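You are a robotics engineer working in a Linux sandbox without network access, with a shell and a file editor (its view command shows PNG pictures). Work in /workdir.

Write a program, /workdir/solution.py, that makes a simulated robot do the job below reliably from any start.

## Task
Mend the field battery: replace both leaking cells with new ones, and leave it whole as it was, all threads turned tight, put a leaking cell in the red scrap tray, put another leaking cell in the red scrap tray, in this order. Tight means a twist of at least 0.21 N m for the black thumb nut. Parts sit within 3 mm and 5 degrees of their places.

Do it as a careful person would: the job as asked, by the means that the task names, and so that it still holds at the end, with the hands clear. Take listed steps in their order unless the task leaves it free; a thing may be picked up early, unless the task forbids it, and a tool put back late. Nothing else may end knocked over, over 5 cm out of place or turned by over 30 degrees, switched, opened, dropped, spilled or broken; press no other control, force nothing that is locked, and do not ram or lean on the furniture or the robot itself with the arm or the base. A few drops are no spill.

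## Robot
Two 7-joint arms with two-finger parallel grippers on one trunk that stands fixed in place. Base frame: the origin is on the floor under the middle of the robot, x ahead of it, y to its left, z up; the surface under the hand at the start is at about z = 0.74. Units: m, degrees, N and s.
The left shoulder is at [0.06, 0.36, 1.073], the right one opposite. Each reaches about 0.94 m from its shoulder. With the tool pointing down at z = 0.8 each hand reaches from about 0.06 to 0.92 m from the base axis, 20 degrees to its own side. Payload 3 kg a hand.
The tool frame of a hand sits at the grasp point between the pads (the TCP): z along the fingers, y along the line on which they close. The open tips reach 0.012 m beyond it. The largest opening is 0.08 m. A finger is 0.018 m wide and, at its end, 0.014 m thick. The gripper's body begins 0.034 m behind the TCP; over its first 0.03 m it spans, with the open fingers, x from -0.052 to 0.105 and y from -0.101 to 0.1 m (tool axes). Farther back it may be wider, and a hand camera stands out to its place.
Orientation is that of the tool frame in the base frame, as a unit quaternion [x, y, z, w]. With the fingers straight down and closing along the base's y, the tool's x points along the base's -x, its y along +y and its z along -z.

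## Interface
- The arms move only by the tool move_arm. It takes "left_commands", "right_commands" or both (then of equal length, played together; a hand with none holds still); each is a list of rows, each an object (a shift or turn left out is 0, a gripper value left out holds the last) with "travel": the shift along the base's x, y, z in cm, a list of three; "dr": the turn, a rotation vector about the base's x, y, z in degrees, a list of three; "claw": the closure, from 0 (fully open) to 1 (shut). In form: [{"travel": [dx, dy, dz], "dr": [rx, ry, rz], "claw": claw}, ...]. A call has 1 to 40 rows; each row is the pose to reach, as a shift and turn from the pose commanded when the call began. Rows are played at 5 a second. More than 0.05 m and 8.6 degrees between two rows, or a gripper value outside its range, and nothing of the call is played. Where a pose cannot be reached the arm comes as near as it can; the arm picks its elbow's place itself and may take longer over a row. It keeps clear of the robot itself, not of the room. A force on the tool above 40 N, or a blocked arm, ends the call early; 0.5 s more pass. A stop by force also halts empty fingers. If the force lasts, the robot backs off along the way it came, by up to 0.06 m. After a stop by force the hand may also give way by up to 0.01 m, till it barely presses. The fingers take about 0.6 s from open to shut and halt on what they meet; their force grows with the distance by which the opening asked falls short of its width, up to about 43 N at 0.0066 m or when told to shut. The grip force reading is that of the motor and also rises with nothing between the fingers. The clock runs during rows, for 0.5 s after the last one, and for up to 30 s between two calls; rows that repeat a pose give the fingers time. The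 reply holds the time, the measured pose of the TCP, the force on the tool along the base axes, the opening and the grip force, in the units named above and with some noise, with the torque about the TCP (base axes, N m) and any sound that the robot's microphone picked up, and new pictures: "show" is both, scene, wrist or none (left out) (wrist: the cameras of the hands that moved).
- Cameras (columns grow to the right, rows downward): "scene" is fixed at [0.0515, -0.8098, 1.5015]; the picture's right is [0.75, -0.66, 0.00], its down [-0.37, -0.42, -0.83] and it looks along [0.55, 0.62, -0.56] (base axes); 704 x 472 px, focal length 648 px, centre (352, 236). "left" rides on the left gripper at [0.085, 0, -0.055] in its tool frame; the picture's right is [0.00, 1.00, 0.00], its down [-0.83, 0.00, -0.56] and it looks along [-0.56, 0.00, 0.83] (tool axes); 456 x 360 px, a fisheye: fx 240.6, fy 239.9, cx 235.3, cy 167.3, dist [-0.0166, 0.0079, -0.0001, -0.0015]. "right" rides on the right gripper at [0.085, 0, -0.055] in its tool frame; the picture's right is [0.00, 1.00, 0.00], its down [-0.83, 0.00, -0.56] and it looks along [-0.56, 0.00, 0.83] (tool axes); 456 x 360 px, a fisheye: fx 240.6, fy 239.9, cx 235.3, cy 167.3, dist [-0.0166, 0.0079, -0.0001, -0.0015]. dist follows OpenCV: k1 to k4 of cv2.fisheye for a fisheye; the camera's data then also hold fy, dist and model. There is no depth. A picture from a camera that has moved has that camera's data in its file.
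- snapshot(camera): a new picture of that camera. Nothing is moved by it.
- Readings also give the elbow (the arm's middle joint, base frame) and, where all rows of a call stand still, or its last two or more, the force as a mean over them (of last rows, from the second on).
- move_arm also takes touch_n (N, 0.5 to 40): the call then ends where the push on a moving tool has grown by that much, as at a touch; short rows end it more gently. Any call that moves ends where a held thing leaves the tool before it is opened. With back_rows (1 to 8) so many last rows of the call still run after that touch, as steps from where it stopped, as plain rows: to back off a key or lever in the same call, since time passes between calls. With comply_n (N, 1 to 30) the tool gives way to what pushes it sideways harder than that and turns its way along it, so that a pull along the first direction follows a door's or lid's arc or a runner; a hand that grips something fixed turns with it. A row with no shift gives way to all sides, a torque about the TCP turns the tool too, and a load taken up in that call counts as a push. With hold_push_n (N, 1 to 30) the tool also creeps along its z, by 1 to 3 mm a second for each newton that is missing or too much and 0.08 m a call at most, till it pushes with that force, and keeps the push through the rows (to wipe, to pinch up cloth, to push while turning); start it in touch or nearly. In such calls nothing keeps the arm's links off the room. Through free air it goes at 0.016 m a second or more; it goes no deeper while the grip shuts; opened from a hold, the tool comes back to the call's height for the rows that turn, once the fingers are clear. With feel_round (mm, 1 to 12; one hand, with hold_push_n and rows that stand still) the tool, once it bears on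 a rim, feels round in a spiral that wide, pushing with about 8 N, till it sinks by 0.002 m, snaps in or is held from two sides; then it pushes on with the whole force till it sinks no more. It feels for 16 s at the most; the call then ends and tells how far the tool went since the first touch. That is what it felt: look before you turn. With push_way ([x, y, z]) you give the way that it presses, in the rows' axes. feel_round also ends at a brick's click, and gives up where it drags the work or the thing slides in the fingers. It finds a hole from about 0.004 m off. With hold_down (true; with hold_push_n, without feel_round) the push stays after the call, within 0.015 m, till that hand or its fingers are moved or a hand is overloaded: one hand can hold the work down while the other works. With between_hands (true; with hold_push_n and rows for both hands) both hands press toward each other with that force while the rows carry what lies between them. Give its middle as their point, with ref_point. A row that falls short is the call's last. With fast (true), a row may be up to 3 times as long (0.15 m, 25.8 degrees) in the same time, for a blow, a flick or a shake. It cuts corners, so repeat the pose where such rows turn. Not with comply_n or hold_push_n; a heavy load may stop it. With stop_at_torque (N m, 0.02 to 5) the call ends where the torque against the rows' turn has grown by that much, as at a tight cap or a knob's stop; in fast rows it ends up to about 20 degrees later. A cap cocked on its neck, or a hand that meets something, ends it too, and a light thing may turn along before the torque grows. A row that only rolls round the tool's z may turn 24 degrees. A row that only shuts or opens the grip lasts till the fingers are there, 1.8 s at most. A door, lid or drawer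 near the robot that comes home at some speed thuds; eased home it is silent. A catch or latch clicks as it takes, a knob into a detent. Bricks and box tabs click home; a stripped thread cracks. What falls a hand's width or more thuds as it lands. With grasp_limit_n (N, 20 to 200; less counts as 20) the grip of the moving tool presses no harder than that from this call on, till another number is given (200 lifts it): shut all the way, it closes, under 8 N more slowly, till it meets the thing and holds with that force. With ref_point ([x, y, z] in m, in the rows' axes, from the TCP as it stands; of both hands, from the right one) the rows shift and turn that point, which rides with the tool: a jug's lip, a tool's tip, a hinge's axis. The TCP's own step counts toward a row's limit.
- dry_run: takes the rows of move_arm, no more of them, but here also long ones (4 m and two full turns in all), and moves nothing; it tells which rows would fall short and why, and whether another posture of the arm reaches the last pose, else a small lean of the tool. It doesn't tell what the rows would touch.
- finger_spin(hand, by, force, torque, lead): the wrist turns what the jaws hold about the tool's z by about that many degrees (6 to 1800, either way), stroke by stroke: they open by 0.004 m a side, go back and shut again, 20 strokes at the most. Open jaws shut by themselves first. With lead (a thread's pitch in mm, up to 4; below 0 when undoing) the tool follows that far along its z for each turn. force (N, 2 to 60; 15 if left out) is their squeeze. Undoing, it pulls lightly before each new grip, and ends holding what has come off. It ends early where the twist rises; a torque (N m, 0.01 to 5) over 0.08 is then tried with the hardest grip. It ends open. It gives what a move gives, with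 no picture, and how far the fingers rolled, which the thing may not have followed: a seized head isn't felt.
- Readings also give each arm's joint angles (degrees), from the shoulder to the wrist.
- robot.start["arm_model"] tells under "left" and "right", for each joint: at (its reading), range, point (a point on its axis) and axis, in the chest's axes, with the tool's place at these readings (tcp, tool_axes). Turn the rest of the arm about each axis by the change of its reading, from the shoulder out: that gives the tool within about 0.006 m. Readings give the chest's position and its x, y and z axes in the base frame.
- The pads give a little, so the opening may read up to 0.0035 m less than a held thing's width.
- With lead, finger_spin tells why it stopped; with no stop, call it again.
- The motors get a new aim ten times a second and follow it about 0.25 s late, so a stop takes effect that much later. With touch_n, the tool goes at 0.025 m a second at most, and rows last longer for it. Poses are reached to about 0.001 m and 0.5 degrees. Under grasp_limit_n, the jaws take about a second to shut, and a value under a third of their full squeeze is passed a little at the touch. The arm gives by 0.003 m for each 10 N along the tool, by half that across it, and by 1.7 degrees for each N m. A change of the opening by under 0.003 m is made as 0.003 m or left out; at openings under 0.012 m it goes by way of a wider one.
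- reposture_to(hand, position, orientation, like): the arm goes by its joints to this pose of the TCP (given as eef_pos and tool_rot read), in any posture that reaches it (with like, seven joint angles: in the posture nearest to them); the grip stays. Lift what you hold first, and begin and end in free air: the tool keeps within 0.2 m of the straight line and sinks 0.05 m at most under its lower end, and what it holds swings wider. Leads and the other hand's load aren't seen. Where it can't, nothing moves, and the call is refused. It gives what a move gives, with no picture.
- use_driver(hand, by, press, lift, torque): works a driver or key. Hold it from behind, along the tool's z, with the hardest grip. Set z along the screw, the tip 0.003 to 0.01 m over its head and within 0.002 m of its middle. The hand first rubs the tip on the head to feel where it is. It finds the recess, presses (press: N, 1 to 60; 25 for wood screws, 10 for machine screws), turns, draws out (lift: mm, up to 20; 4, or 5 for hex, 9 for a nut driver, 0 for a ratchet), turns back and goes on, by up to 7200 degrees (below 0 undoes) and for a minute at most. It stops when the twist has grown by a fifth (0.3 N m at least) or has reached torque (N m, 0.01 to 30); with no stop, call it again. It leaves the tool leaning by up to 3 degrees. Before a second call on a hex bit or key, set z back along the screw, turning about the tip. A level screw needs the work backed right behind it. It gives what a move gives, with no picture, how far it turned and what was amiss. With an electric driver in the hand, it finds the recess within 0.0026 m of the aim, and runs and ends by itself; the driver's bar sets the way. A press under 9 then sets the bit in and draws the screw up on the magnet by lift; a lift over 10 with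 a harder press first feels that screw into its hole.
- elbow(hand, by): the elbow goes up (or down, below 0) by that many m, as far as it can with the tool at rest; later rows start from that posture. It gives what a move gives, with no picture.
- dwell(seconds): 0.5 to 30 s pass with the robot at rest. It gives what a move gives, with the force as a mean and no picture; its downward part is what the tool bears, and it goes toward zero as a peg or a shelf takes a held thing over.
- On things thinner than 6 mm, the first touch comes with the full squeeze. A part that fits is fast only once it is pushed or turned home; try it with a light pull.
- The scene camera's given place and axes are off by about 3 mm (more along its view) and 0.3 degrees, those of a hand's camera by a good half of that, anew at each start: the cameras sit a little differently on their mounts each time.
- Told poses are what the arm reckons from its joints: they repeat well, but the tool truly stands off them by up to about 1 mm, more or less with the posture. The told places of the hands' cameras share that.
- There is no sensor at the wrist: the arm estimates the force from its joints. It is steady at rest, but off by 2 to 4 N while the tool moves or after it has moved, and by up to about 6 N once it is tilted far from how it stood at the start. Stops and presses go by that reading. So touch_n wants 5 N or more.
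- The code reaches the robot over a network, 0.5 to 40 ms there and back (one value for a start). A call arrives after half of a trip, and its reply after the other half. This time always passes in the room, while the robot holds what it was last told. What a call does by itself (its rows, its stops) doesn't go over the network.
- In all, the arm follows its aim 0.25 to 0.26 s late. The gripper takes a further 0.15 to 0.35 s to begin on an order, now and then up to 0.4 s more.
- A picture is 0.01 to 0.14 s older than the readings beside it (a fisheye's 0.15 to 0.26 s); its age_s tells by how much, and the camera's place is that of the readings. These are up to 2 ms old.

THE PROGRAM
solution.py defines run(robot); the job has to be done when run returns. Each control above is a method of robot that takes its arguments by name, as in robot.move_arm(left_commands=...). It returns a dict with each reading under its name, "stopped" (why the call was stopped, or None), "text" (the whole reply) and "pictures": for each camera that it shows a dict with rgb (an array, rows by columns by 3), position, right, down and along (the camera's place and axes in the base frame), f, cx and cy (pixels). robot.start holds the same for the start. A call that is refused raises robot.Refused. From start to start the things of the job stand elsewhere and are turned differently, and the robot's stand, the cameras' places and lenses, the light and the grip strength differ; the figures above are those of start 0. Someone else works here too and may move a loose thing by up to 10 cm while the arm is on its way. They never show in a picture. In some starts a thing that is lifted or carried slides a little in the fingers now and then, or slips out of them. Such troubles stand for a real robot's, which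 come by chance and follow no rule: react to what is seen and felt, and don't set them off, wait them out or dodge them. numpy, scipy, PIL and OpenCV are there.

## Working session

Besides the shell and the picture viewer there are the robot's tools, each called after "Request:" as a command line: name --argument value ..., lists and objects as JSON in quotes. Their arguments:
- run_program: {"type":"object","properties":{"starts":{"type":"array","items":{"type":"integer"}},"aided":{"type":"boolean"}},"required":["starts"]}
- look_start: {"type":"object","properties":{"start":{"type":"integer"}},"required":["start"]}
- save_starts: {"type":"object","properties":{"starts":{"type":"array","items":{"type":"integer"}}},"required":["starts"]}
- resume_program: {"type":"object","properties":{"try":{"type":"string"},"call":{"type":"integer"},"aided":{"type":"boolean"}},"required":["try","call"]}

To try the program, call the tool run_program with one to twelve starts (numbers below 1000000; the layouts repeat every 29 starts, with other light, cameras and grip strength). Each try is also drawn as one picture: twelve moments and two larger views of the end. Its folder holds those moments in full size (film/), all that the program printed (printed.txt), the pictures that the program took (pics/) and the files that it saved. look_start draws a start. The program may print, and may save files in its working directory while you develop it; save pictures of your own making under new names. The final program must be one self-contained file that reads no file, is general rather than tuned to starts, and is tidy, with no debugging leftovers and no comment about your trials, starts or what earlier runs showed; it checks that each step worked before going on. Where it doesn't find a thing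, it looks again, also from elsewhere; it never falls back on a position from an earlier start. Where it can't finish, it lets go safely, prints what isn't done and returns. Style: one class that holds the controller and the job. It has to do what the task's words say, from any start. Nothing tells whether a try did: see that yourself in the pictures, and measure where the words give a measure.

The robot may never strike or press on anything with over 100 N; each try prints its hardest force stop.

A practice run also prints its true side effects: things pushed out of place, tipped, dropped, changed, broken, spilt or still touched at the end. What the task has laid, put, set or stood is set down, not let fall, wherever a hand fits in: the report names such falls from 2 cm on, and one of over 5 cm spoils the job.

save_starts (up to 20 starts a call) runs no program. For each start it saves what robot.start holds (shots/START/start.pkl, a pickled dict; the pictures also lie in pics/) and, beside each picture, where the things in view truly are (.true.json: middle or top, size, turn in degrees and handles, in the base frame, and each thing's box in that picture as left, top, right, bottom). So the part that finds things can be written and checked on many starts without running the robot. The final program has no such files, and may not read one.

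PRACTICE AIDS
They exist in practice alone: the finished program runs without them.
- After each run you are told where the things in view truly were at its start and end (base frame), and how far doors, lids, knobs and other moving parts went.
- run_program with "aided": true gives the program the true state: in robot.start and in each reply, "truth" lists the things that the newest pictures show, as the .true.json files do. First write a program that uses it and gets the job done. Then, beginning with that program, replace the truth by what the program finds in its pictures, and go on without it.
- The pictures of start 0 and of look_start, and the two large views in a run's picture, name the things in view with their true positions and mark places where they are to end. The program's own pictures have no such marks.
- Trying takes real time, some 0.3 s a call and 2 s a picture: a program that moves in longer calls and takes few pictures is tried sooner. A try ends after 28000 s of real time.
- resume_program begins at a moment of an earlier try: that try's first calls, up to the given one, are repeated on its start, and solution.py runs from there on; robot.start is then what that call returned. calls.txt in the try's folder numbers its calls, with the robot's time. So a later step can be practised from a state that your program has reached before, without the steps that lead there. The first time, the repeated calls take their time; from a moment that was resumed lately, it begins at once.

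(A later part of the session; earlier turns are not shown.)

View /workdir/v/a.png

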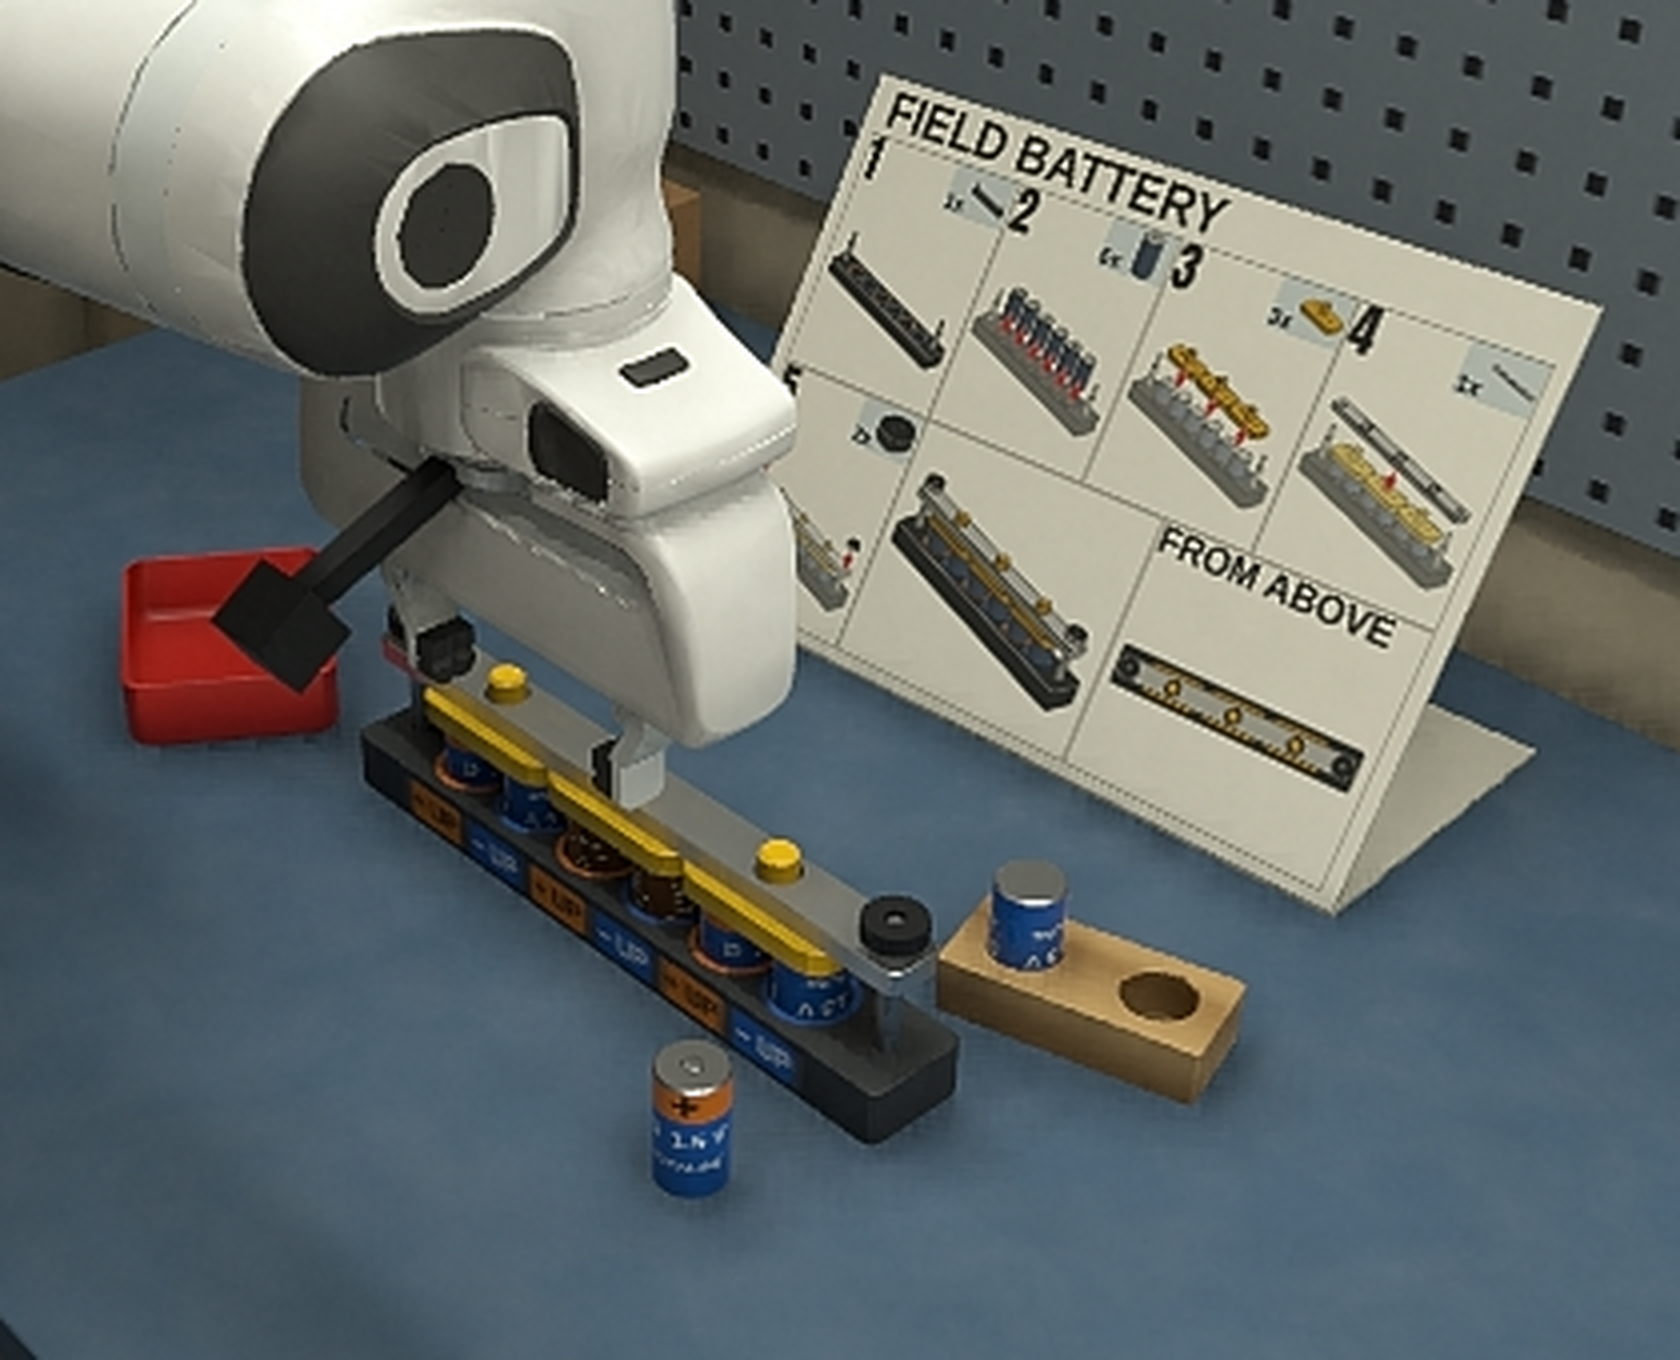

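View /workdir/v/b.png

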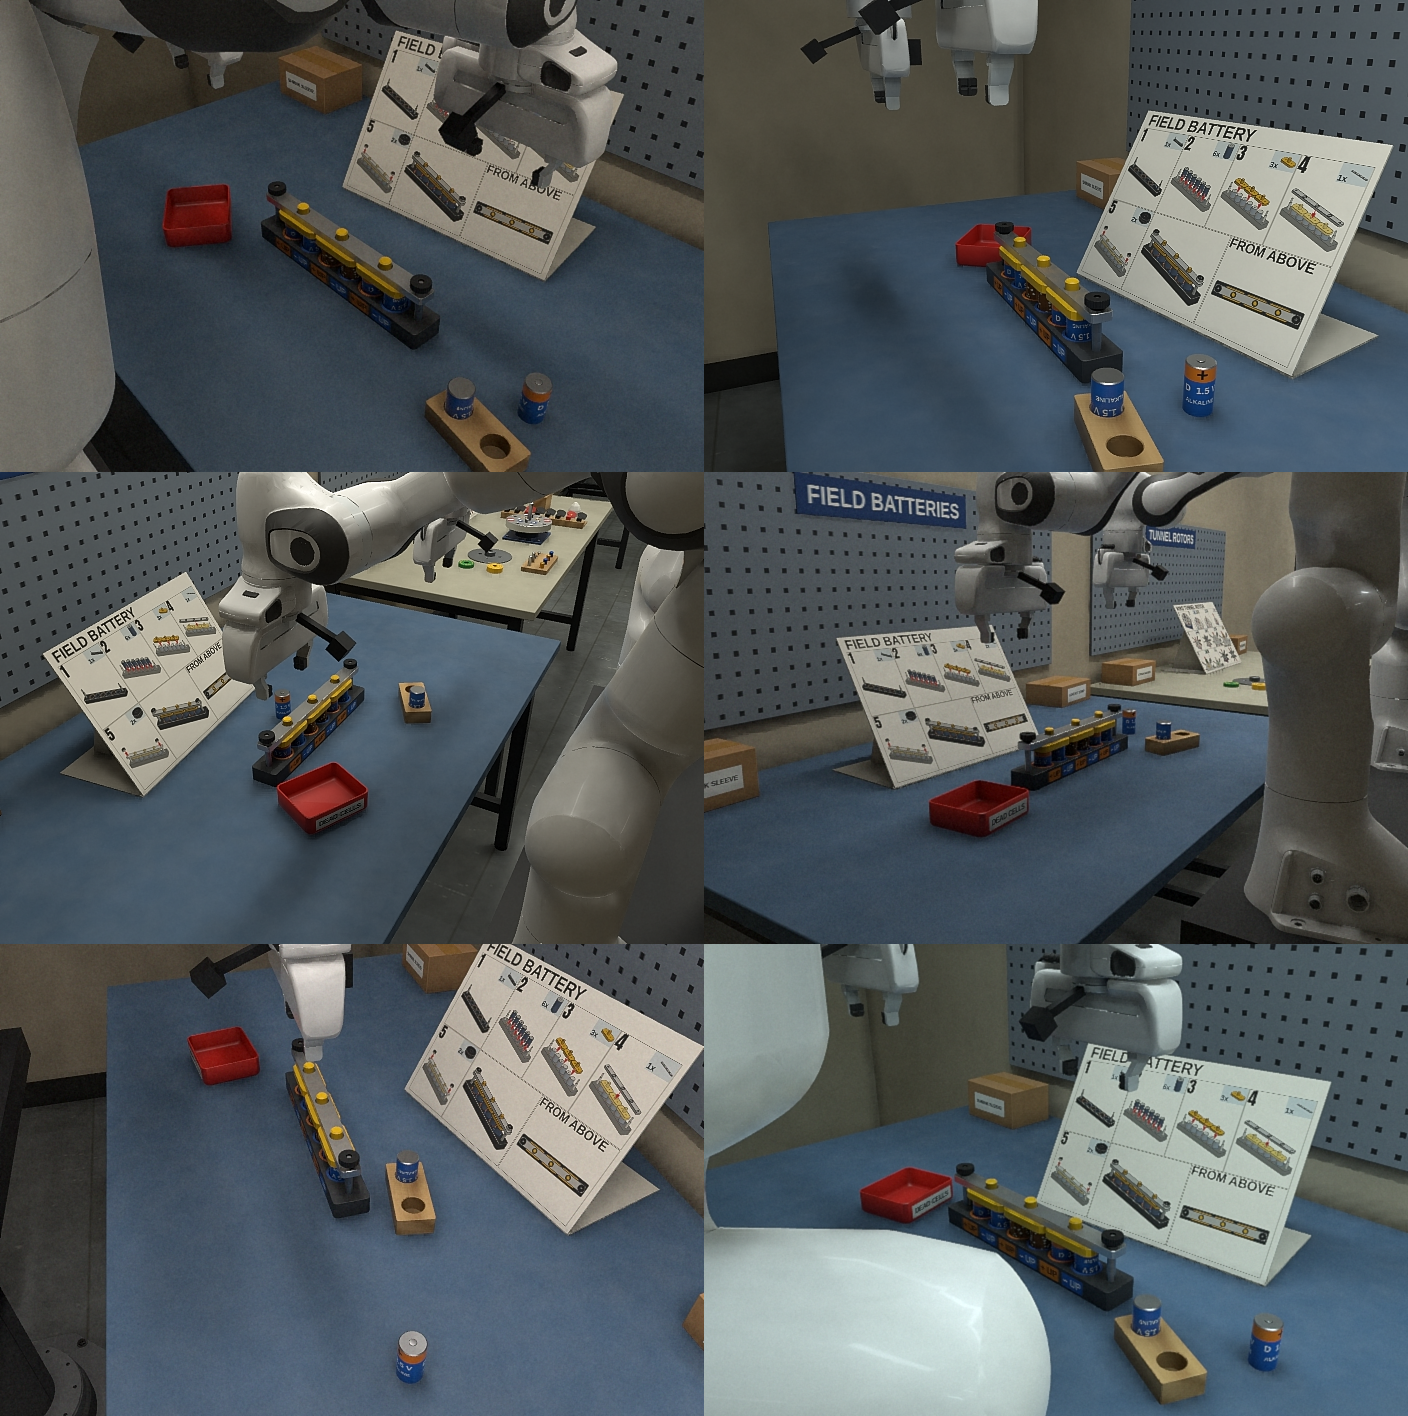

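```bash
cd /workdir; cat > base.py <<'E'
import numpy as np, time, pickle
from scipy.spatial.transform import Rotation as Rot
DOWN=Rot.from_quat([0,1,0,0])
def down(yaw,pitch=0): return Rot.from_euler('z',yaw,degrees=True)*Rot.from_euler('y',pitch,degrees=True)*DOWN
class B:
    def __init__(s,robot):
        s.r=robot; s.last=robot.start; s.n=0; s.log=[]
    def pos(s,h): return np.array(s.last[h+'_eef_pos'])
    def rot(s,h): return Rot.from_quat(s.last[h+'_tool_rot'])
    def rep(s,h,tag=''):
        l=s.last
        print(tag,h,'t',l['t'],l[h+'_eef_pos'],np.round((s.rot(h)*DOWN.inv()).as_euler('zyx',degrees=True),2),'F',l[h+'_wrist_force'],'T',l[h+'_ft_torque'],'w',l[h+'_grip_width'],l[h+'_grip_force'],'j',l[h+'_joint angles'],'stop',l['stopped'])
    def go(s,h,p=None,R=None,claw=None,step=0.04,hold=1,tag='',**kw):
        p0=s.pos(h);R0=s.rot(h)
        d=np.zeros(3) if p is None else np.array(p)-p0
        rv=np.zeros(3) if R is None else (R*R0.inv()).as_rotvec(degrees=True)
        n=max(1,int(np.ceil(max(np.linalg.norm(d)/step,np.linalg.norm(rv)/8))))
        rows=[]
        for i in list(range(1,n+1))+[n]*hold:
            r={'travel':list(d*100*i/n),'dr':list(rv*i/n)}
            if claw is not None: r['claw']=claw
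            rows.append(r)
        s.last=s.r.move_arm(**{h+'_commands':rows},**kw); s.rep(h,tag); return s.last
    def snap(s,c,tag=''):
        r=s.r.snapshot(camera=c)
        s.log.append((tag,c,{k:v for k,v in r.items()}))
        return r
    def save(s): pickle.dump(s.log,open('log.pkl','wb'))
E
cat > exp1.py <<'E'
def run(robot):
    b=B(robot)
    T=robot.start.get('truth'); print(type(T), str(T)[:300])
    c=np.array([0.635,0.0,0.82])
    b.go('left',[0.45,0.35,1.05])
    h='right'
    b.go(h,[c[0],c[1],0.95],down(0)); print(b.last['text']); r=b.snap(h); print(r.keys(), r['text'])
    b.go(h,[c[0],c[1],0.95],down(0))
    b.go(h,[c[0],c[1],0.95],down(0))
    b.go(h,[c[0]-0.03,c[1],0.88],down(0)); b.snap(h)
    b.go(h,[c[0]+0.05,c[1],0.90],down(0)); b.snap(h)
    b.go(h,[c[0],c[1]-0.16,0.875],down(0)); b.snap(h)
    b.go(h,[c[0]+0.05,c[1]-0.16,0.875],down(0)); b.snap(h)
    b.go(h,[c[0],c[1]-0.16,0.875],down(90)); b.snap(h)
    b.go(h,[c[0],c[1],0.875],down(90)); b.snap(h)
    b.go(h,[c[0],c[1],0.875],down(0));
    b.go(h,[c[0],c[1],0.875],down(-90)); b.snap(h)
    b.go(h,[c[0],c[1],0.9],down(0));
    b.go(h,[c[0]-0.09,c[1],0.80],down(0,-20)); b.snap(h)
    b.go(h,[c[0]-0.09,c[1]-0.14,0.83],down(0,-20)); b.snap(h)
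    b.go(h,[0.6,-0.2,1.0],down(0)); b.snap(h); b.snap('scene')
    b.save()
E
cat base.py exp1.py > solution.py
```

```text
(no output)
```

Request:
run_program --starts '[2]' --aided true

```text
start 2: the program ran to its end; ended at 31 s after 28 calls; force stops 0; side effects: none; picture: runs/003_start2/film.png
truly, at the start (base frame, m): blue dry cell middle [0.635, 0.115, 0.778], turned -90.0 degrees; blue dry cell middle [0.635, 0.069, 0.778], turned -90.0 degrees; blue dry cell middle [0.701, -0.275, 0.77], turned -118.0 degrees; blue dry cell middle [0.589, -0.272, 0.776], turned -103.0 degrees; blue dry cell middle [0.635, -0.069, 0.778], turned -90.0 degrees; blue dry cell middle [0.635, -0.115, 0.778], turned -90.0 degrees; yellow cell link middle [0.635, 0.092, 0.819], turned -90.0 degrees; yellow cell link middle [0.635, 0.0, 0.819], turned -90.0 degrees; yellow cell link middle [0.635, -0.092, 0.819], turned -90.0 degrees; clamp bar middle [0.635, 0.0, 0.82], turned -90.0 degrees; black thumb nut middle [0.635, 0.16, 0.833], turned -90.0 degrees; black thumb nut middle [0.635, -0.16, 0.833], turned -90.0 degrees; leaking cell middle [0.635, 0.023, 0.778], turned -90.0 degrees; leaking cell middle [0.635, -0.023, 0.778], turned -90.0 degrees; cells scrap top [0.662, 0.292, 0.744], turned -126.0 degrees; red scrap tray middle [0.662, 0.292, 0.76], turned -126.0 degrees
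truly, at the end (base frame, m): blue dry cell middle [0.635, 0.115, 0.778], turned -90.0 degrees; blue dry cell middle [0.635, 0.069, 0.778], turned -90.0 degrees; blue dry cell middle [0.701, -0.275, 0.77], turned -118.0 degrees; blue dry cell middle [0.589, -0.272, 0.776], turned -103.0 degrees; blue dry cell middle [0.635, -0.069, 0.778], turned -90.0 degrees; blue dry cell middle [0.635, -0.115, 0.778], turned -90.0 degrees; yellow cell link middle [0.635, 0.092, 0.819], turned -90.0 degrees; yellow cell link middle [0.635, 0.0, 0.819], turned -90.0 degrees; yellow cell link middle [0.635, -0.092, 0.819], turned -90.0 degrees; clamp bar middle [0.635, 0.0, 0.82], turned -90.0 degrees; black thumb nut middle [0.635, 0.16, 0.833], turned -90.0 degrees; black thumb nut middle [0.635, -0.16, 0.833], turned -90.0 degrees; leaking cell middle [0.635, 0.023, 0.778], turned -90.0 degrees; leaking cell middle [0.635, -0.023, 0.778], turned -90.0 degrees; cells scrap top [0.662, 0.292, 0.744], turned -126.0 degrees; spare cell block middle [0.582, -0.303, 0.755], turned -103.0 degrees
xes: [[1.0, 0.0001, 0.0], [-0.0001, 1.0, 0.0], [0.0, 0.0, 1.0]]
dict_keys(['stopped', 'text', 'taken', 'truth', 'pictures']) taken
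 right t 4.7 [0.6348, -0.0004, 0.9506] [ 0.    0.11 -0.11] F [-0.1, 1.3, -0.2] T [-0.15, 0.09, -0.06] w 0.08 0.0 j [25.0, 29.7, 8.2, 95.1, -4.9, 55.7, 35.0] stop None
 right t 5.6 [0.6351, 0.0002, 0.9502] [-0.11 -0.23  0.46] F [-0.2, 1.0, -0.1] T [0.01, 0.0, -0.1] w 0.08 0.1 j [24.9, 29.7, 8.3, 95.3, -4.7, 55.0, 34.9] stop None
 right t 6.8 [0.6055, 0.0002, 0.8795] [-0.11  0.   -0.  ] F [0.6, 0.0, 0.6] T [-0.09, 0.15, 0.05] w 0.08 0.0 j [26.2, 31.8, 7.9, 103.3, -5.9, 45.3, 37.2] stop None
 right t 8.2 [0.6851, 0.0001, 0.9002] [-0.11  0.11 -0.11] F [-0.4, 0.2, -1.8] T [-0.15, -0.02, -0.06] w 0.08 0.0 j [24.5, 41.4, 7.0, 83.2, -5.6, 55.8, 33.0] stop None
 right t 10.1 [0.6341, -0.1602, 0.8752] [ 0.34  0.11 -0.34] F [0.0, 0.0, -0.3] T [0.07, 0.1, 0.06] w 0.08 0.1 j [13.9, 25.5, 5.5, 114.5, -4.0, 40.4, 21.5] stop None
 right t 11.3 [0.6857, -0.1602, 0.8749] [-0.11 -0.11  0.23] F [-1.3, 0.1, -1.1] T [-0.07, -0.06, -0.03] w 0.08 0.0 j [13.1, 32.5, 5.1, 102.7, -3.7, 44.9, 20.0] stop None
 right t 14.5 [0.6353, -0.1595, 0.8756] [90.16  0.    0.16] F [-0.4, 1.6, -0.8] T [-0.22, 0.09, -0.14] w 0.08 0.0 j [-2.0, 27.4, 22.0, 114.0, -14.8, 41.2, -61.2] stop None
 right t 16.2 [0.6341, -0.0005, 0.8744] [ 9.0e+01 -2.4e-01 -8.0e-02] F [-0.3, -0.7, 0.1] T [0.0, 0.16, -0.11] w 0.08 0.1 j [13.1, 38.0, 22.0, 96.6, -18.1, 48.8, -47.1] stop None
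 right t 19.4 [0.6352, 0.0001, 0.875] [-0.23 -0.12  0.23] F [-1.6, 0.2, 0.7] T [-0.1, -0.11, -0.05] w 0.08 0.0 j [27.0, 35.9, 5.7, 96.8, -4.4, 47.3, 34.9] stop None
 right t 22.5 [0.6351, 0.0001, 0.8751] [-89.84  -0.16   0.  ] F [-1.1, 0.0, -0.5] T [-0.1, 0.11, -0.07] w 0.08 0.1 j [41.4, 36.4, -10.7, 96.6, 8.5, 47.7, 116.9] stop None
 right t 25.7 [0.6354, -0.0001, 0.9] [ 0.23  0.23 -0.34] F [0.0, -0.4, 1.2] T [0.02, 0.16, -0.05] w 0.08 0.1 j [27.5, 33.8, 5.3, 96.2, -4.0, 50.5, 34.2] stop None
 right t 27.4 [0.5449, -0.0002, 0.7999] [ -0.32 -20.04   0.18] F [-1.1, -0.4, 0.2] T [-0.05, -0.06, -0.16] w 0.08 0.0 j [50.7, 33.0, -15.1, 123.6, -26.6, 9.5, 65.3] stop None
 right t 29.0 [0.5443, -0.1394, 0.8297] [ 2.000e-02 -2.015e+01  1.200e-01] F [-0.8, 1.0, 1.2] T [-0.17, 0.26, -0.16] w 0.08 0.1 j [42.0, 21.8, -20.2, 139.7, -31.7, 1.4, 55.9] stop None
 right t 30.8 [0.6001, -0.2, 1.0008] [ 0.23  0.11 -0.23] F [-1.6, -1.1, 1.0] T [0.12, 0.03, -0.09] w 0.08 0.1 j [14.4, 7.1, 2.2, 120.4, -0.5, 52.7, 16.7] stop None
```

```bash
cd /workdir; ls runs/003_start2 runs/003_start2/pics; head -c 1500 runs/003_start2/printed.txt; cat runs/003_start2/calls.txt | head -8
cat > mont.py <<'E'
import sys,glob
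from PIL import Image, ImageDraw
def mont(files,out,cols=3,scale=1.0,crop=None):
    ims=[Image.open(f).convert('RGB') for f in files]
    if crop: ims=[m.crop(crop) for m in ims]
    ims=[m.resize((int(m.width*scale),int(m.height*scale)),Image.LANCZOS) for m in ims]
    w=max(m.width for m in ims);h=max(m.height for m in ims)
    W=Image.new('RGB',(w*cols,h*((len(ims)+cols-1)//cols)))
    for i,m in enumerate(ims):
        ImageDraw.Draw(m).text((3,3),'/'.join(files[i].split('/')[-3:]).replace('/pics',''),fill=(255,255,0))
        W.paste(m,(w*(i%cols),h*(i//cols)))
    W.save(out)
if __name__=='__main__':
    crop=None
    a=sys.argv[1:]
    if a[0].startswith('crop='): crop=tuple(map(int,a.pop(0)[5:].split(',')))
    mont(a[3:],a[0],int(a[1]),float(a[2]),crop)
E
python3 mont.py v/a.png 3 1.4 $(ls runs/003_start2/pics/*right.png | tail -n +2 | head -9)
```

```text
runs/003_start2:
calls.txt
film
film.png
log.pkl
pics
printed.txt
solution.py

runs/003_start2/pics:
000_left.json
000_left.png
000_right.json
000_right.png
000_scene.json
000_scene.png
003_right.json
003_right.png
008_right.json
008_right.png
010_right.json
010_right.png
012_right.json
012_right.png
015_right.json
015_right.png
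017_right.json
017_right.png
019_right.json
019_right.png
023_right.json
023_right.png
027_right.json
027_right.png
029_right.json
029_right.png
032_right.json
032_right.png
033_scene.json
033_scene.png
<class 'list'> [{'name': 'blue dry cell', 'centre': [0.635, 0.115, 0.778], 'size': [0.033, 0.033, 0.061], 'yaw': -90.0, 'tilt': 0, 'foot_top_z': [0.748, 0.809]}, {'name': 'blue dry cell', 'centre': [0.635, 0.069, 0.778], 'size': [0.033, 0.033, 0.061], 'yaw': -90.0, 'tilt': 180, 'foot_top_z': [0.748, 0.809]}, {'nam
 left t 1.6 [0.4497, 0.35, 1.0499] [ 0.    0.   -0.11] F [0.7, 0.0, -0.3] T [-0.01, -0.01, 0.03] w 0.08 0.0 j [5.1, -26.5, -3.5, 148.8, -1.8, 57.6, 2.9] stop None
 right t 3.7 [0.6348, -0.0003, 0.9494] [ 0.    0.11 -0.11] F [0.5, 1.0, 0.1] T [-0.09, 0.2, -0.05] w 0.08 0.2 j [25.1, 29.8, 8.2, 95.0, -5.0, 55.6, 35.0] stop None
t: 3.7
left_eef_pos: [0.4496, 0.3502, 1.0498]
left_tool_rot: [0.0, 1.0, 0.0, 0.0]
left_wrist_force: [0.7, -0.6, -0.3]
left_ft_torque: [0.08, 0.08, 0.09]
left_grip_width: 0.08
left_grip_force: 0.1
left_joint angles: [5.1, -26.5, -3.5, 148.8, -1.8, 57.6, 2.9]
left_elbow: [-0.0069, 0.3708, 1.3929]
right_eef_pos: [0.6348, -0.0003, 0.9494]
right_tool_rot: [0.0, 1.0, -0.001, -0.001]
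right_wrist_force: [0.5, 1.0, 0.1]
right_ft_torque: [-0.09, 0.2, -0.05]
right_grip_width: 0.08
right_grip_force: 0.2
right_joint angles: [25.1, 29.8, 8.2, 95.0, -5.0, 55.6, 35.0]
right_elbow: [0.2621, -0.2529, 1.306]
right joints allow a turn about the tool's z of: [90.0, -270.0]
chest position: [0.0, 0.0001, 1.073]
chest axes: [[1.0, 0.0001, 0.0], [-0.0001, 1.0, 0.0], [0.0, 0.0, 1.0]]
dict_keys(['stopped', 'text', 'taken', 'truth', 'pictures']) taken
 right t 4.7 [0.6348,1 1.6 s move_arm
2 3.7 s move_arm
3 3.7 s snapshot
4 4.7 s move_arm
5 5.6 s move_arm
6 6.8 s move_arm
7 6.8 s snapshot
8 8.2 s move_arm
```

View /workdir/v/a.png

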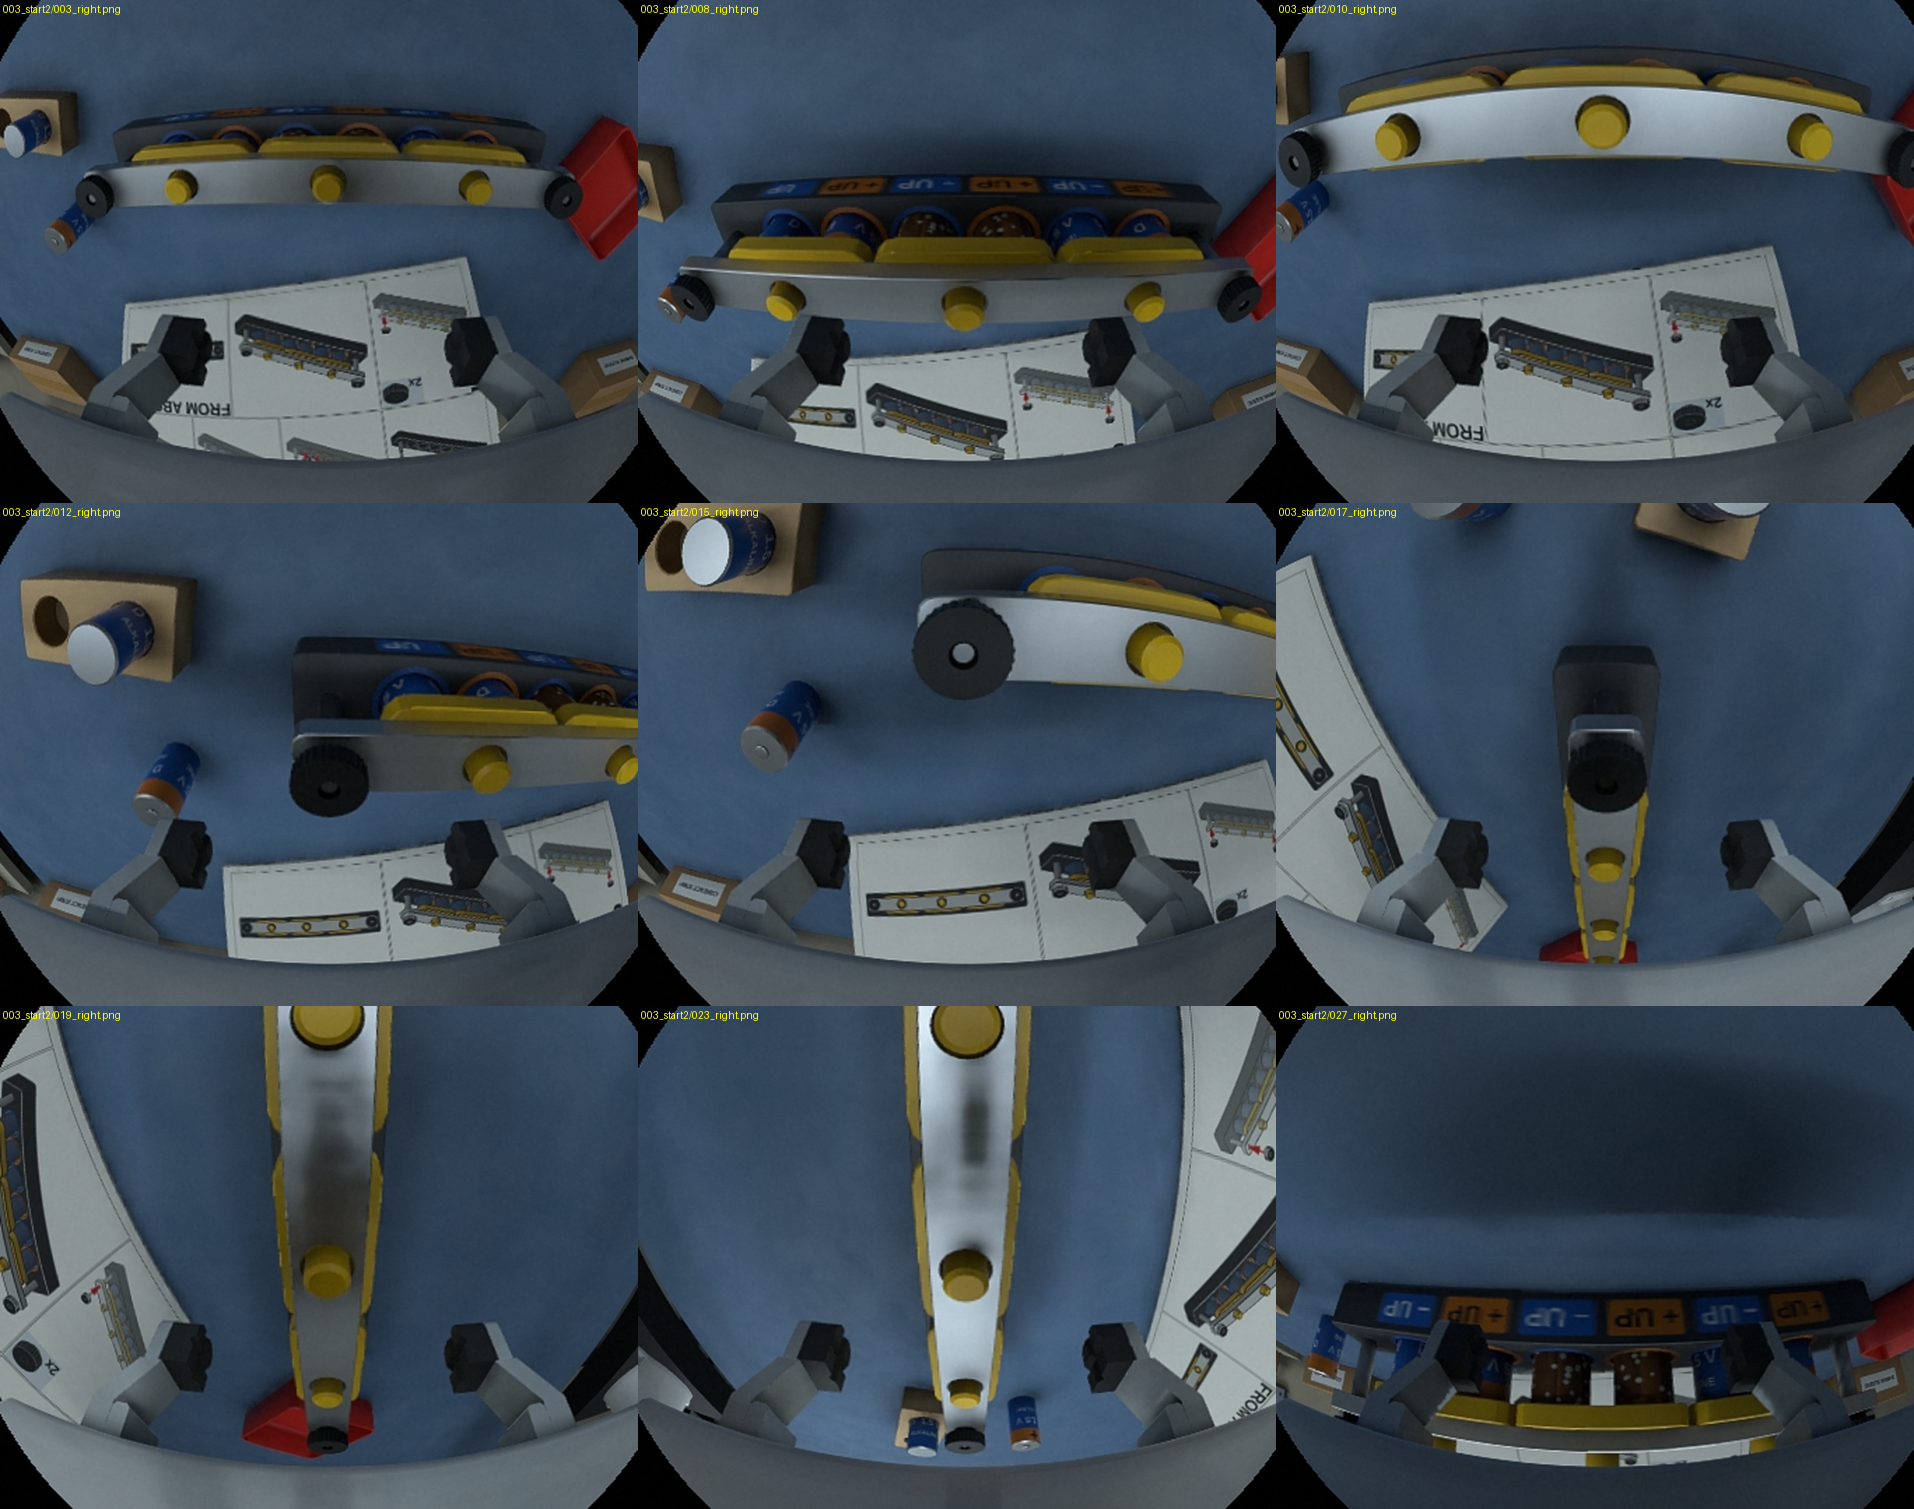

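```bash
cd /workdir; cat > base.py <<'E'
import numpy as np, time, pickle
from scipy.spatial.transform import Rotation as Rot
DOWN=Rot.from_quat([0,1,0,0])
def down(yaw,pitch=0): return Rot.from_euler('z',yaw,degrees=True)*Rot.from_euler('y',pitch,degrees=True)*DOWN
class B:
    def __init__(s,robot):
        s.r=robot; s.last=robot.start; s.n=0; s.log=[]; s.cmd={}
        for h in('left','right'): s.sync(h)
    def sync(s,h): s.cmd[h]=(s.pos(h),s.rot(h))
    def pos(s,h): return np.array(s.last[h+'_eef_pos'])
    def rot(s,h): return Rot.from_quat(s.last[h+'_tool_rot'])
    def rep(s,h,tag=''):
        l=s.last
        extra=[x for x in l['text'].split('\n') if not x.startswith(('t:','left_','right_','chest','left joints','right joints'))]
        print(tag,h[0],'t',l['t'],l[h+'_eef_pos'],np.round((s.rot(h)*DOWN.inv()).as_euler('zyx',degrees=True),1).tolist(),'F',l[h+'_wrist_force'],'T',l[h+'_ft_torque'],'w',l[h+'_grip_width'],l[h+'_grip_force'],'j7',l[h+'_joint angles'][6],l['stopped'] or '',extra or '')
    def go(s,h,p=None,R=None,claw=None,step=0.04,hold=1,tag='',sync=False,**kw):
        p0,R0=s.cmd[h]
        d=np.zeros(3) if p is None else np.array(p)-p0
        rv=np.zeros(3) if R is None else (R*R0.inv()).as_rotvec(degrees=True)
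        n=max(1,int(np.ceil(max(np.linalg.norm(d)/step,np.linalg.norm(rv)/8))))
        rows=[]
        for i in list(range(1,n+1))+[n]*hold:
            r={'travel':list(d*100*i/n),'dr':list(rv*i/n)}
            if claw is not None: r['claw']=claw
            rows.append(r)
        s.last=s.r.move_arm(**{h+'_commands':rows},**kw); s.rep(h,tag)
        s.cmd[h]=(p0+d,Rot.from_rotvec(rv,degrees=True)*R0)
        if s.last['stopped'] or sync: s.sync(h)
        return s.last
    def spin(s,h,**kw):
        s.last=s.r.finger_spin(hand=h,**kw); s.rep(h,'spin'); s.sync(h); return s.last
    def dwell(s,h,t=0.5):
        s.last=s.r.dwell(seconds=t); s.rep(h,'dwell')
    def snap(s,c,tag=''):
        r=s.r.snapshot(camera=c)
        s.log.append((tag,c,{k:v for k,v in r.items()},s.last))
        return r
    def tr(s,name):
        r=s.snap('scene')
        for t in r['truth']:
            if name in t['name']: print('   ',t)
    def save(s): pickle.dump(s.log,open('log.pkl','wb'))
E
cat > exp1.py <<'E'
def run(robot):
    b=B(robot)
    c=np.array([0.635,0.0,0.82])
    b.go('left',[0.45,0.35,1.05])
    h='right'
    b.go(h,[c[0],c[1]-0.16,0.88],down(0),claw=0.4)
    b.go(h,[c[0],c[1]-0.16,0.840],down(0),step=0.02); b.snap(h)
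    b.go(h,claw=1); b.snap(h)
    b.spin(h,by=-360,force=40,lead=-1.25); b.snap(h); b.tr('nut')
    b.spin(h,by=-720,force=20,lead=-1.25); b.snap(h); b.tr('nut')
    b.save()
E
cat base.py exp1.py > solution.py
```

```text
(no output)
```

Request:
run_program --starts '[2]' --aided true

```text
start 2: the program ran to its end; ended at 95 s after 12 calls; force stops 0; side effects: none; picture: runs/004_start2/film.png
truly, at the start (base frame, m): blue dry cell middle [0.635, 0.115, 0.778], turned -90.0 degrees; blue dry cell middle [0.635, 0.069, 0.778], turned -90.0 degrees; blue dry cell middle [0.701, -0.275, 0.77], turned -118.0 degrees; blue dry cell middle [0.589, -0.272, 0.776], turned -103.0 degrees; blue dry cell middle [0.635, -0.069, 0.778], turned -90.0 degrees; blue dry cell middle [0.635, -0.115, 0.778], turned -90.0 degrees; yellow cell link middle [0.635, 0.092, 0.819], turned -90.0 degrees; yellow cell link middle [0.635, 0.0, 0.819], turned -90.0 degrees; yellow cell link middle [0.635, -0.092, 0.819], turned -90.0 degrees; clamp bar middle [0.635, 0.0, 0.82], turned -90.0 degrees; black thumb nut middle [0.635, 0.16, 0.833], turned -90.0 degrees; black thumb nut middle [0.635, -0.16, 0.833], turned -90.0 degrees; leaking cell middle [0.635, 0.023, 0.778], turned -90.0 degrees; leaking cell middle [0.635, -0.023, 0.778], turned -90.0 degrees; cells scrap top [0.662, 0.292, 0.744], turned -126.0 degrees; red scrap tray middle [0.662, 0.292, 0.76], turned -126.0 degrees
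truly, at the end (base frame, m): blue dry cell middle [0.635, 0.115, 0.778], turned -90.0 degrees; blue dry cell middle [0.635, 0.069, 0.778], turned -90.0 degrees; blue dry cell middle [0.701, -0.275, 0.77], turned -118.0 degrees; blue dry cell middle [0.589, -0.272, 0.776], turned -103.0 degrees; blue dry cell middle [0.635, -0.069, 0.778], turned -90.0 degrees; blue dry cell middle [0.635, -0.115, 0.778], turned -90.0 degrees; yellow cell link middle [0.635, 0.092, 0.819], turned -90.0 degrees; yellow cell link middle [0.635, 0.0, 0.819], turned -90.0 degrees; yellow cell link middle [0.635, -0.092, 0.819], turned -90.0 degrees; clamp bar middle [0.635, 0.0, 0.82], turned -90.0 degrees; black thumb nut middle [0.635, 0.16, 0.833], turned -90.0 degrees; black thumb nut middle [0.634, -0.16, 0.837], turned -87.0 degrees; leaking cell middle [0.635, 0.023, 0.778], turned -90.0 degrees; leaking cell middle [0.635, -0.023, 0.778], turned -90.0 degrees; cells scrap top [0.662, 0.292, 0.744], turned -126.0 degrees; spare cell block middle [0.582, -0.303, 0.755], turned -103.0 degrees
 l t 1.6 [0.4502, 0.3504, 1.0499] [-0.0, -0.1, -0.1] F [0.8, 0.0, -0.5] T [0.01, -0.06, 0.0] w 0.08 0.0 j7 2.9  
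 r t 3.7 [0.6347, -0.1605, 0.88] [0.0, 0.1, -0.1] F [0.2, 1.2, 0.1] T [-0.18, 0.16, -0.09] w 0.048 0.2 j7 20.5  
 r t 5.0 [0.6352, -0.1601, 0.8399] [0.0, 0.1, -0.0] F [1.2, 1.3, -2.2] T [-0.1, 0.14, -0.06] w 0.048 0.0 j7 20.7  
 r t 6.9 [0.6352, -0.1607, 0.8397] [-0.1, 0.1, -0.1] F [-0.4, -0.8, -1.6] T [-0.08, 0.14, -0.02] w 0.029 35.2 j7 20.8  
spin r t 31.7 [0.6334, -0.1604, 0.8407] [-179.7, -0.2, 0.0] F [-0.5, 0.1, -0.1] T [-0.08, -0.01, -0.15] w 0.0449 0.1 j7 -140.8  ['fingers rolled: -360.0', 'strokes: 3']
    {'name': 'black thumb nut', 'centre': [0.635, 0.16, 0.833], 'size': [0.03, 0.03, 0.015], 'yaw': -90.0, 'tilt': 0, 'foot_top_z': [0.826, 0.841]}
    {'name': 'black thumb nut', 'centre': [0.635, -0.16, 0.835], 'size': [0.03, 0.03, 0.015], 'yaw': -89.0, 'tilt': 0, 'foot_top_z': [0.827, 0.842]}
spin r t 94.5 [0.6334, -0.1606, 0.8432] [-179.2, -0.6, 0.5] F [-1.1, -0.6, 1.0] T [0.06, -0.03, -0.17] w 0.0451 0.1 j7 -141.2  ['fingers rolled: -720.0', 'strokes: 5']
    {'name': 'black thumb nut', 'centre': [0.635, 0.16, 0.833], 'size': [0.03, 0.03, 0.015], 'yaw': -90.0, 'tilt': 0, 'foot_top_z': [0.826, 0.841]}
    {'name': 'black thumb nut', 'centre': [0.634, -0.16, 0.837], 'size': [0.03, 0.03, 0.015], 'yaw': -87.0, 'tilt': 0, 'foot_top_z': [0.83, 0.845]}
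```

```bash
cd /workdir; cat runs/004_start2/calls.txt; cat > exp1.py <<'E'
def run(robot):
    b=B(robot)
    c=np.array([0.635,0.0,0.82])
    h='right'
    for i in range(3):
        b.spin(h,by=-1440,force=20,lead=-1.25); b.snap(h); b.tr('nut')
        if b.last['right_grip_width']<0.033: break
    b.go(h,b.pos(h)+[0,0,0.03],step=0.01); b.snap(h); b.tr('nut'); b.tr('bar')
    b.save()
E
cat base.py exp1.py > solution.py
```

```text
1 1.6 s move_arm
2 3.7 s move_arm
3 5.0 s move_arm
4 5.1 s snapshot
5 6.9 s move_arm
6 7.0 s snapshot
7 31.7 s finger_spin
8 31.7 s snapshot
9 31.8 s snapshot
10 94.5 s finger_spin
11 94.5 s snapshot
12 94.6 s snapshot
```

Request:
resume_program --try "runs/004_start2" --call 10 --aided true

```text
start 2: the program ran to its end; ended at 192 s after 10 calls; force stops 0; side effects: cells nut1 is still touched; picture: runs/005_start2/film.png
truly, at the start (base frame, m): blue dry cell middle [0.635, 0.115, 0.778], turned -90.0 degrees; blue dry cell middle [0.635, 0.069, 0.778], turned -90.0 degrees; blue dry cell middle [0.701, -0.275, 0.77], turned -118.0 degrees; blue dry cell middle [0.589, -0.272, 0.776], turned -103.0 degrees; blue dry cell middle [0.635, -0.069, 0.778], turned -90.0 degrees; blue dry cell middle [0.635, -0.115, 0.778], turned -90.0 degrees; yellow cell link middle [0.635, 0.092, 0.819], turned -90.0 degrees; yellow cell link middle [0.635, 0.0, 0.819], turned -90.0 degrees; yellow cell link middle [0.635, -0.092, 0.819], turned -90.0 degrees; clamp bar middle [0.635, 0.0, 0.82], turned -90.0 degrees; black thumb nut middle [0.635, 0.16, 0.833], turned -90.0 degrees; black thumb nut middle [0.635, -0.16, 0.833], turned -90.0 degrees; leaking cell middle [0.635, 0.023, 0.778], turned -90.0 degrees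; leaking cell middle [0.635, -0.023, 0.778], turned -90.0 degrees; cells scrap top [0.662, 0.292, 0.744], turned -126.0 degrees; red scrap tray middle [0.662, 0.292, 0.76], turned -126.0 degrees
truly, at the end (base frame, m): blue dry cell middle [0.635, 0.115, 0.778], turned -90.0 degrees; blue dry cell middle [0.635, 0.069, 0.778], turned -90.0 degrees; blue dry cell middle [0.701, -0.275, 0.77], turned -118.0 degrees; blue dry cell middle [0.589, -0.272, 0.776], turned -103.0 degrees; blue dry cell middle [0.634, -0.069, 0.778], turned -90.0 degrees; blue dry cell middle [0.634, -0.115, 0.778], turned -90.0 degrees; yellow cell link middle [0.635, 0.092, 0.819], turned -90.0 degrees; yellow cell link middle [0.635, 0.0, 0.819], turned -90.0 degrees; yellow cell link middle [0.634, -0.092, 0.819], turned -90.0 degrees; clamp bar middle [0.635, 0.0, 0.82], turned -90.0 degrees; black thumb nut middle [0.635, 0.16, 0.833], turned -90.0 degrees; black thumb nut middle [0.634, -0.16, 0.876], turned -23.0 degrees; leaking cell middle [0.635, 0.023, 0.778], turned -90.0 degrees; leaking cell middle [0.634, -0.023, 0.778], turned -90.0 degrees; cells scrap top [0.662, 0.292, 0.744], turned -126.0 degrees; spare cell block middle [0.582, -0.303, 0.755], turned -103.0 degrees
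spin r t 157.8 [0.6341, -0.1606, 0.8459] [-119.1, -0.0, 1.1] F [0.4, 1.8, 0.2] T [-0.24, 0.21, -0.07] w 0.0451 0.1 j7 -196.2  ['fingers rolled: -780.0', 'strokes: 5']
    {'name': 'black thumb nut', 'centre': [0.635, 0.16, 0.833], 'size': [0.03, 0.03, 0.015], 'yaw': -90.0, 'tilt': 0, 'foot_top_z': [0.826, 0.841]}
    {'name': 'black thumb nut', 'centre': [0.634, -0.16, 0.84], 'size': [0.03, 0.03, 0.015], 'yaw': -26.0, 'tilt': 0, 'foot_top_z': [0.832, 0.847]}
spin r t 190.3 [0.6331, -0.1612, 0.8522] [-118.8, 0.1, 0.9] F [1.2, 0.7, -1.5] T [-0.11, 0.21, -0.06] w 0.029 20.2 j7 -196.7 it has come off its thread and is still held ['fingers rolled: -360.0', 'strokes: 3', 'stopped: it has come off its thread and is still held']
    {'name': 'black thumb nut', 'centre': [0.635, 0.16, 0.833], 'size': [0.03, 0.03, 0.015], 'yaw': -90.0, 'tilt': 0, 'foot_top_z': [0.826, 0.841]}
    {'name': 'black thumb nut', 'centre': [0.634, -0.16, 0.846], 'size': [0.03, 0.03, 0.015], 'yaw': -23.0, 'tilt': 1, 'foot_top_z': [0.838, 0.854]}
 r t 191.9 [0.6332, -0.161, 0.8818] [-118.8, 0.1, 0.9] F [-0.8, -0.3, -2.0] T [-0.05, 0.07, 0.02] w 0.0286 34.7 j7 -198.3  
    {'name': 'black thumb nut', 'centre': [0.635, 0.16, 0.833], 'size': [0.03, 0.03, 0.015], 'yaw': -90.0, 'tilt': 0, 'foot_top_z': [0.826, 0.841]}
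    {'name': 'black thumb nut', 'centre': [0.634, -0.16, 0.876], 'size': [0.03, 0.03, 0.015], 'yaw': -23.0, 'tilt': 1, 'foot_top_z': [0.868, 0.884]}
    {'name': 'clamp bar', 'centre': [0.635, 0.0, 0.82], 'size': [0.35, 0.03, 0.012], 'yaw': -90.0, 'tilt': 0, 'foot_top_z': [0.814, 0.827]}
```

```bash
cd /workdir; ls runs/005_start2/pics runs/004_start2/pics | grep png | tr '\n' ' '; python3 mont.py crop=110,90,360,330 v/a.png 3 2.5 $(ls runs/004_start2/pics/*right.png | tail -n +2|head -3) $(ls runs/005_start2/pics/*right.png | tail -n 3); ls -la --time-style=full-iso runs/005_start2 runs/004_start2 | head -30
```

```text
000_left.png 000_right.png 000_scene.png 005_right.png 007_right.png 010_right.png 011_scene.png 014_right.png 015_scene.png 017_right.png 018_scene.png 021_right.png 022_scene.png 024_right.png 025_scene.png 026_scene.png runs/004_start2:
total 5048
drwxr-xr-x 4 agent agent    4096 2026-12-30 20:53:26.261899712 +0000 .
drwxr-xr-x 5 agent agent    4096 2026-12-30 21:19:13.465964970 +0000 ..
-rw-r--r-- 1 agent agent     219 1970-01-01 00:00:00.000000000 +0000 calls.txt
drwxr-xr-x 2 agent agent    4096 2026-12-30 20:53:26.257899712 +0000 film
-rw-r--r-- 1 agent agent 1140515 1970-01-01 00:00:00.000000000 +0000 film.png
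-rw-r--r-- 1 agent agent 3997186 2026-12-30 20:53:16.721899310 +0000 log.pkl
drwxr-xr-x 2 agent agent    4096 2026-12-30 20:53:16.709450117 +0000 pics
-rw-r--r-- 1 agent agent    1391 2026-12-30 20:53:16.717899309 +0000 printed.txt
-rw-r--r-- 1 agent agent    2609 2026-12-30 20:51:00.580637880 +0000 solution.py

runs/005_start2:
total 6540
drwxr-xr-x 4 agent agent    4096 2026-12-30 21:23:42.293976309 +0000 .
drwxr-xr-x 5 agent agent    4096 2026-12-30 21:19:13.465964970 +0000 ..
-rw-r--r-- 1 agent agent     387 1970-01-01 00:00:00.000000000 +0000 calls.txt
drwxr-xr-x 2 agent agent    4096 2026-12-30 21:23:42.289976309 +0000 film
-rw-r--r-- 1 agent agent 1169758 1970-01-01 00:00:00.000000000 +0000 film.png
-rw-r--r-- 1 agent agent 5496690 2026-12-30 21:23:26.447817652 +0000 log.pkl
drwxr-xr-x 2 agent agent    4096 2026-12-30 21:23:26.434655393 +0000 pics
-rw-r--r-- 1 agent agent    1589 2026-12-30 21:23:26.441975641 +0000 printed.txt
-rw-r--r-- 1 agent agent    2522 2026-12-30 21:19:13.474900662 +0000 solution.py
```

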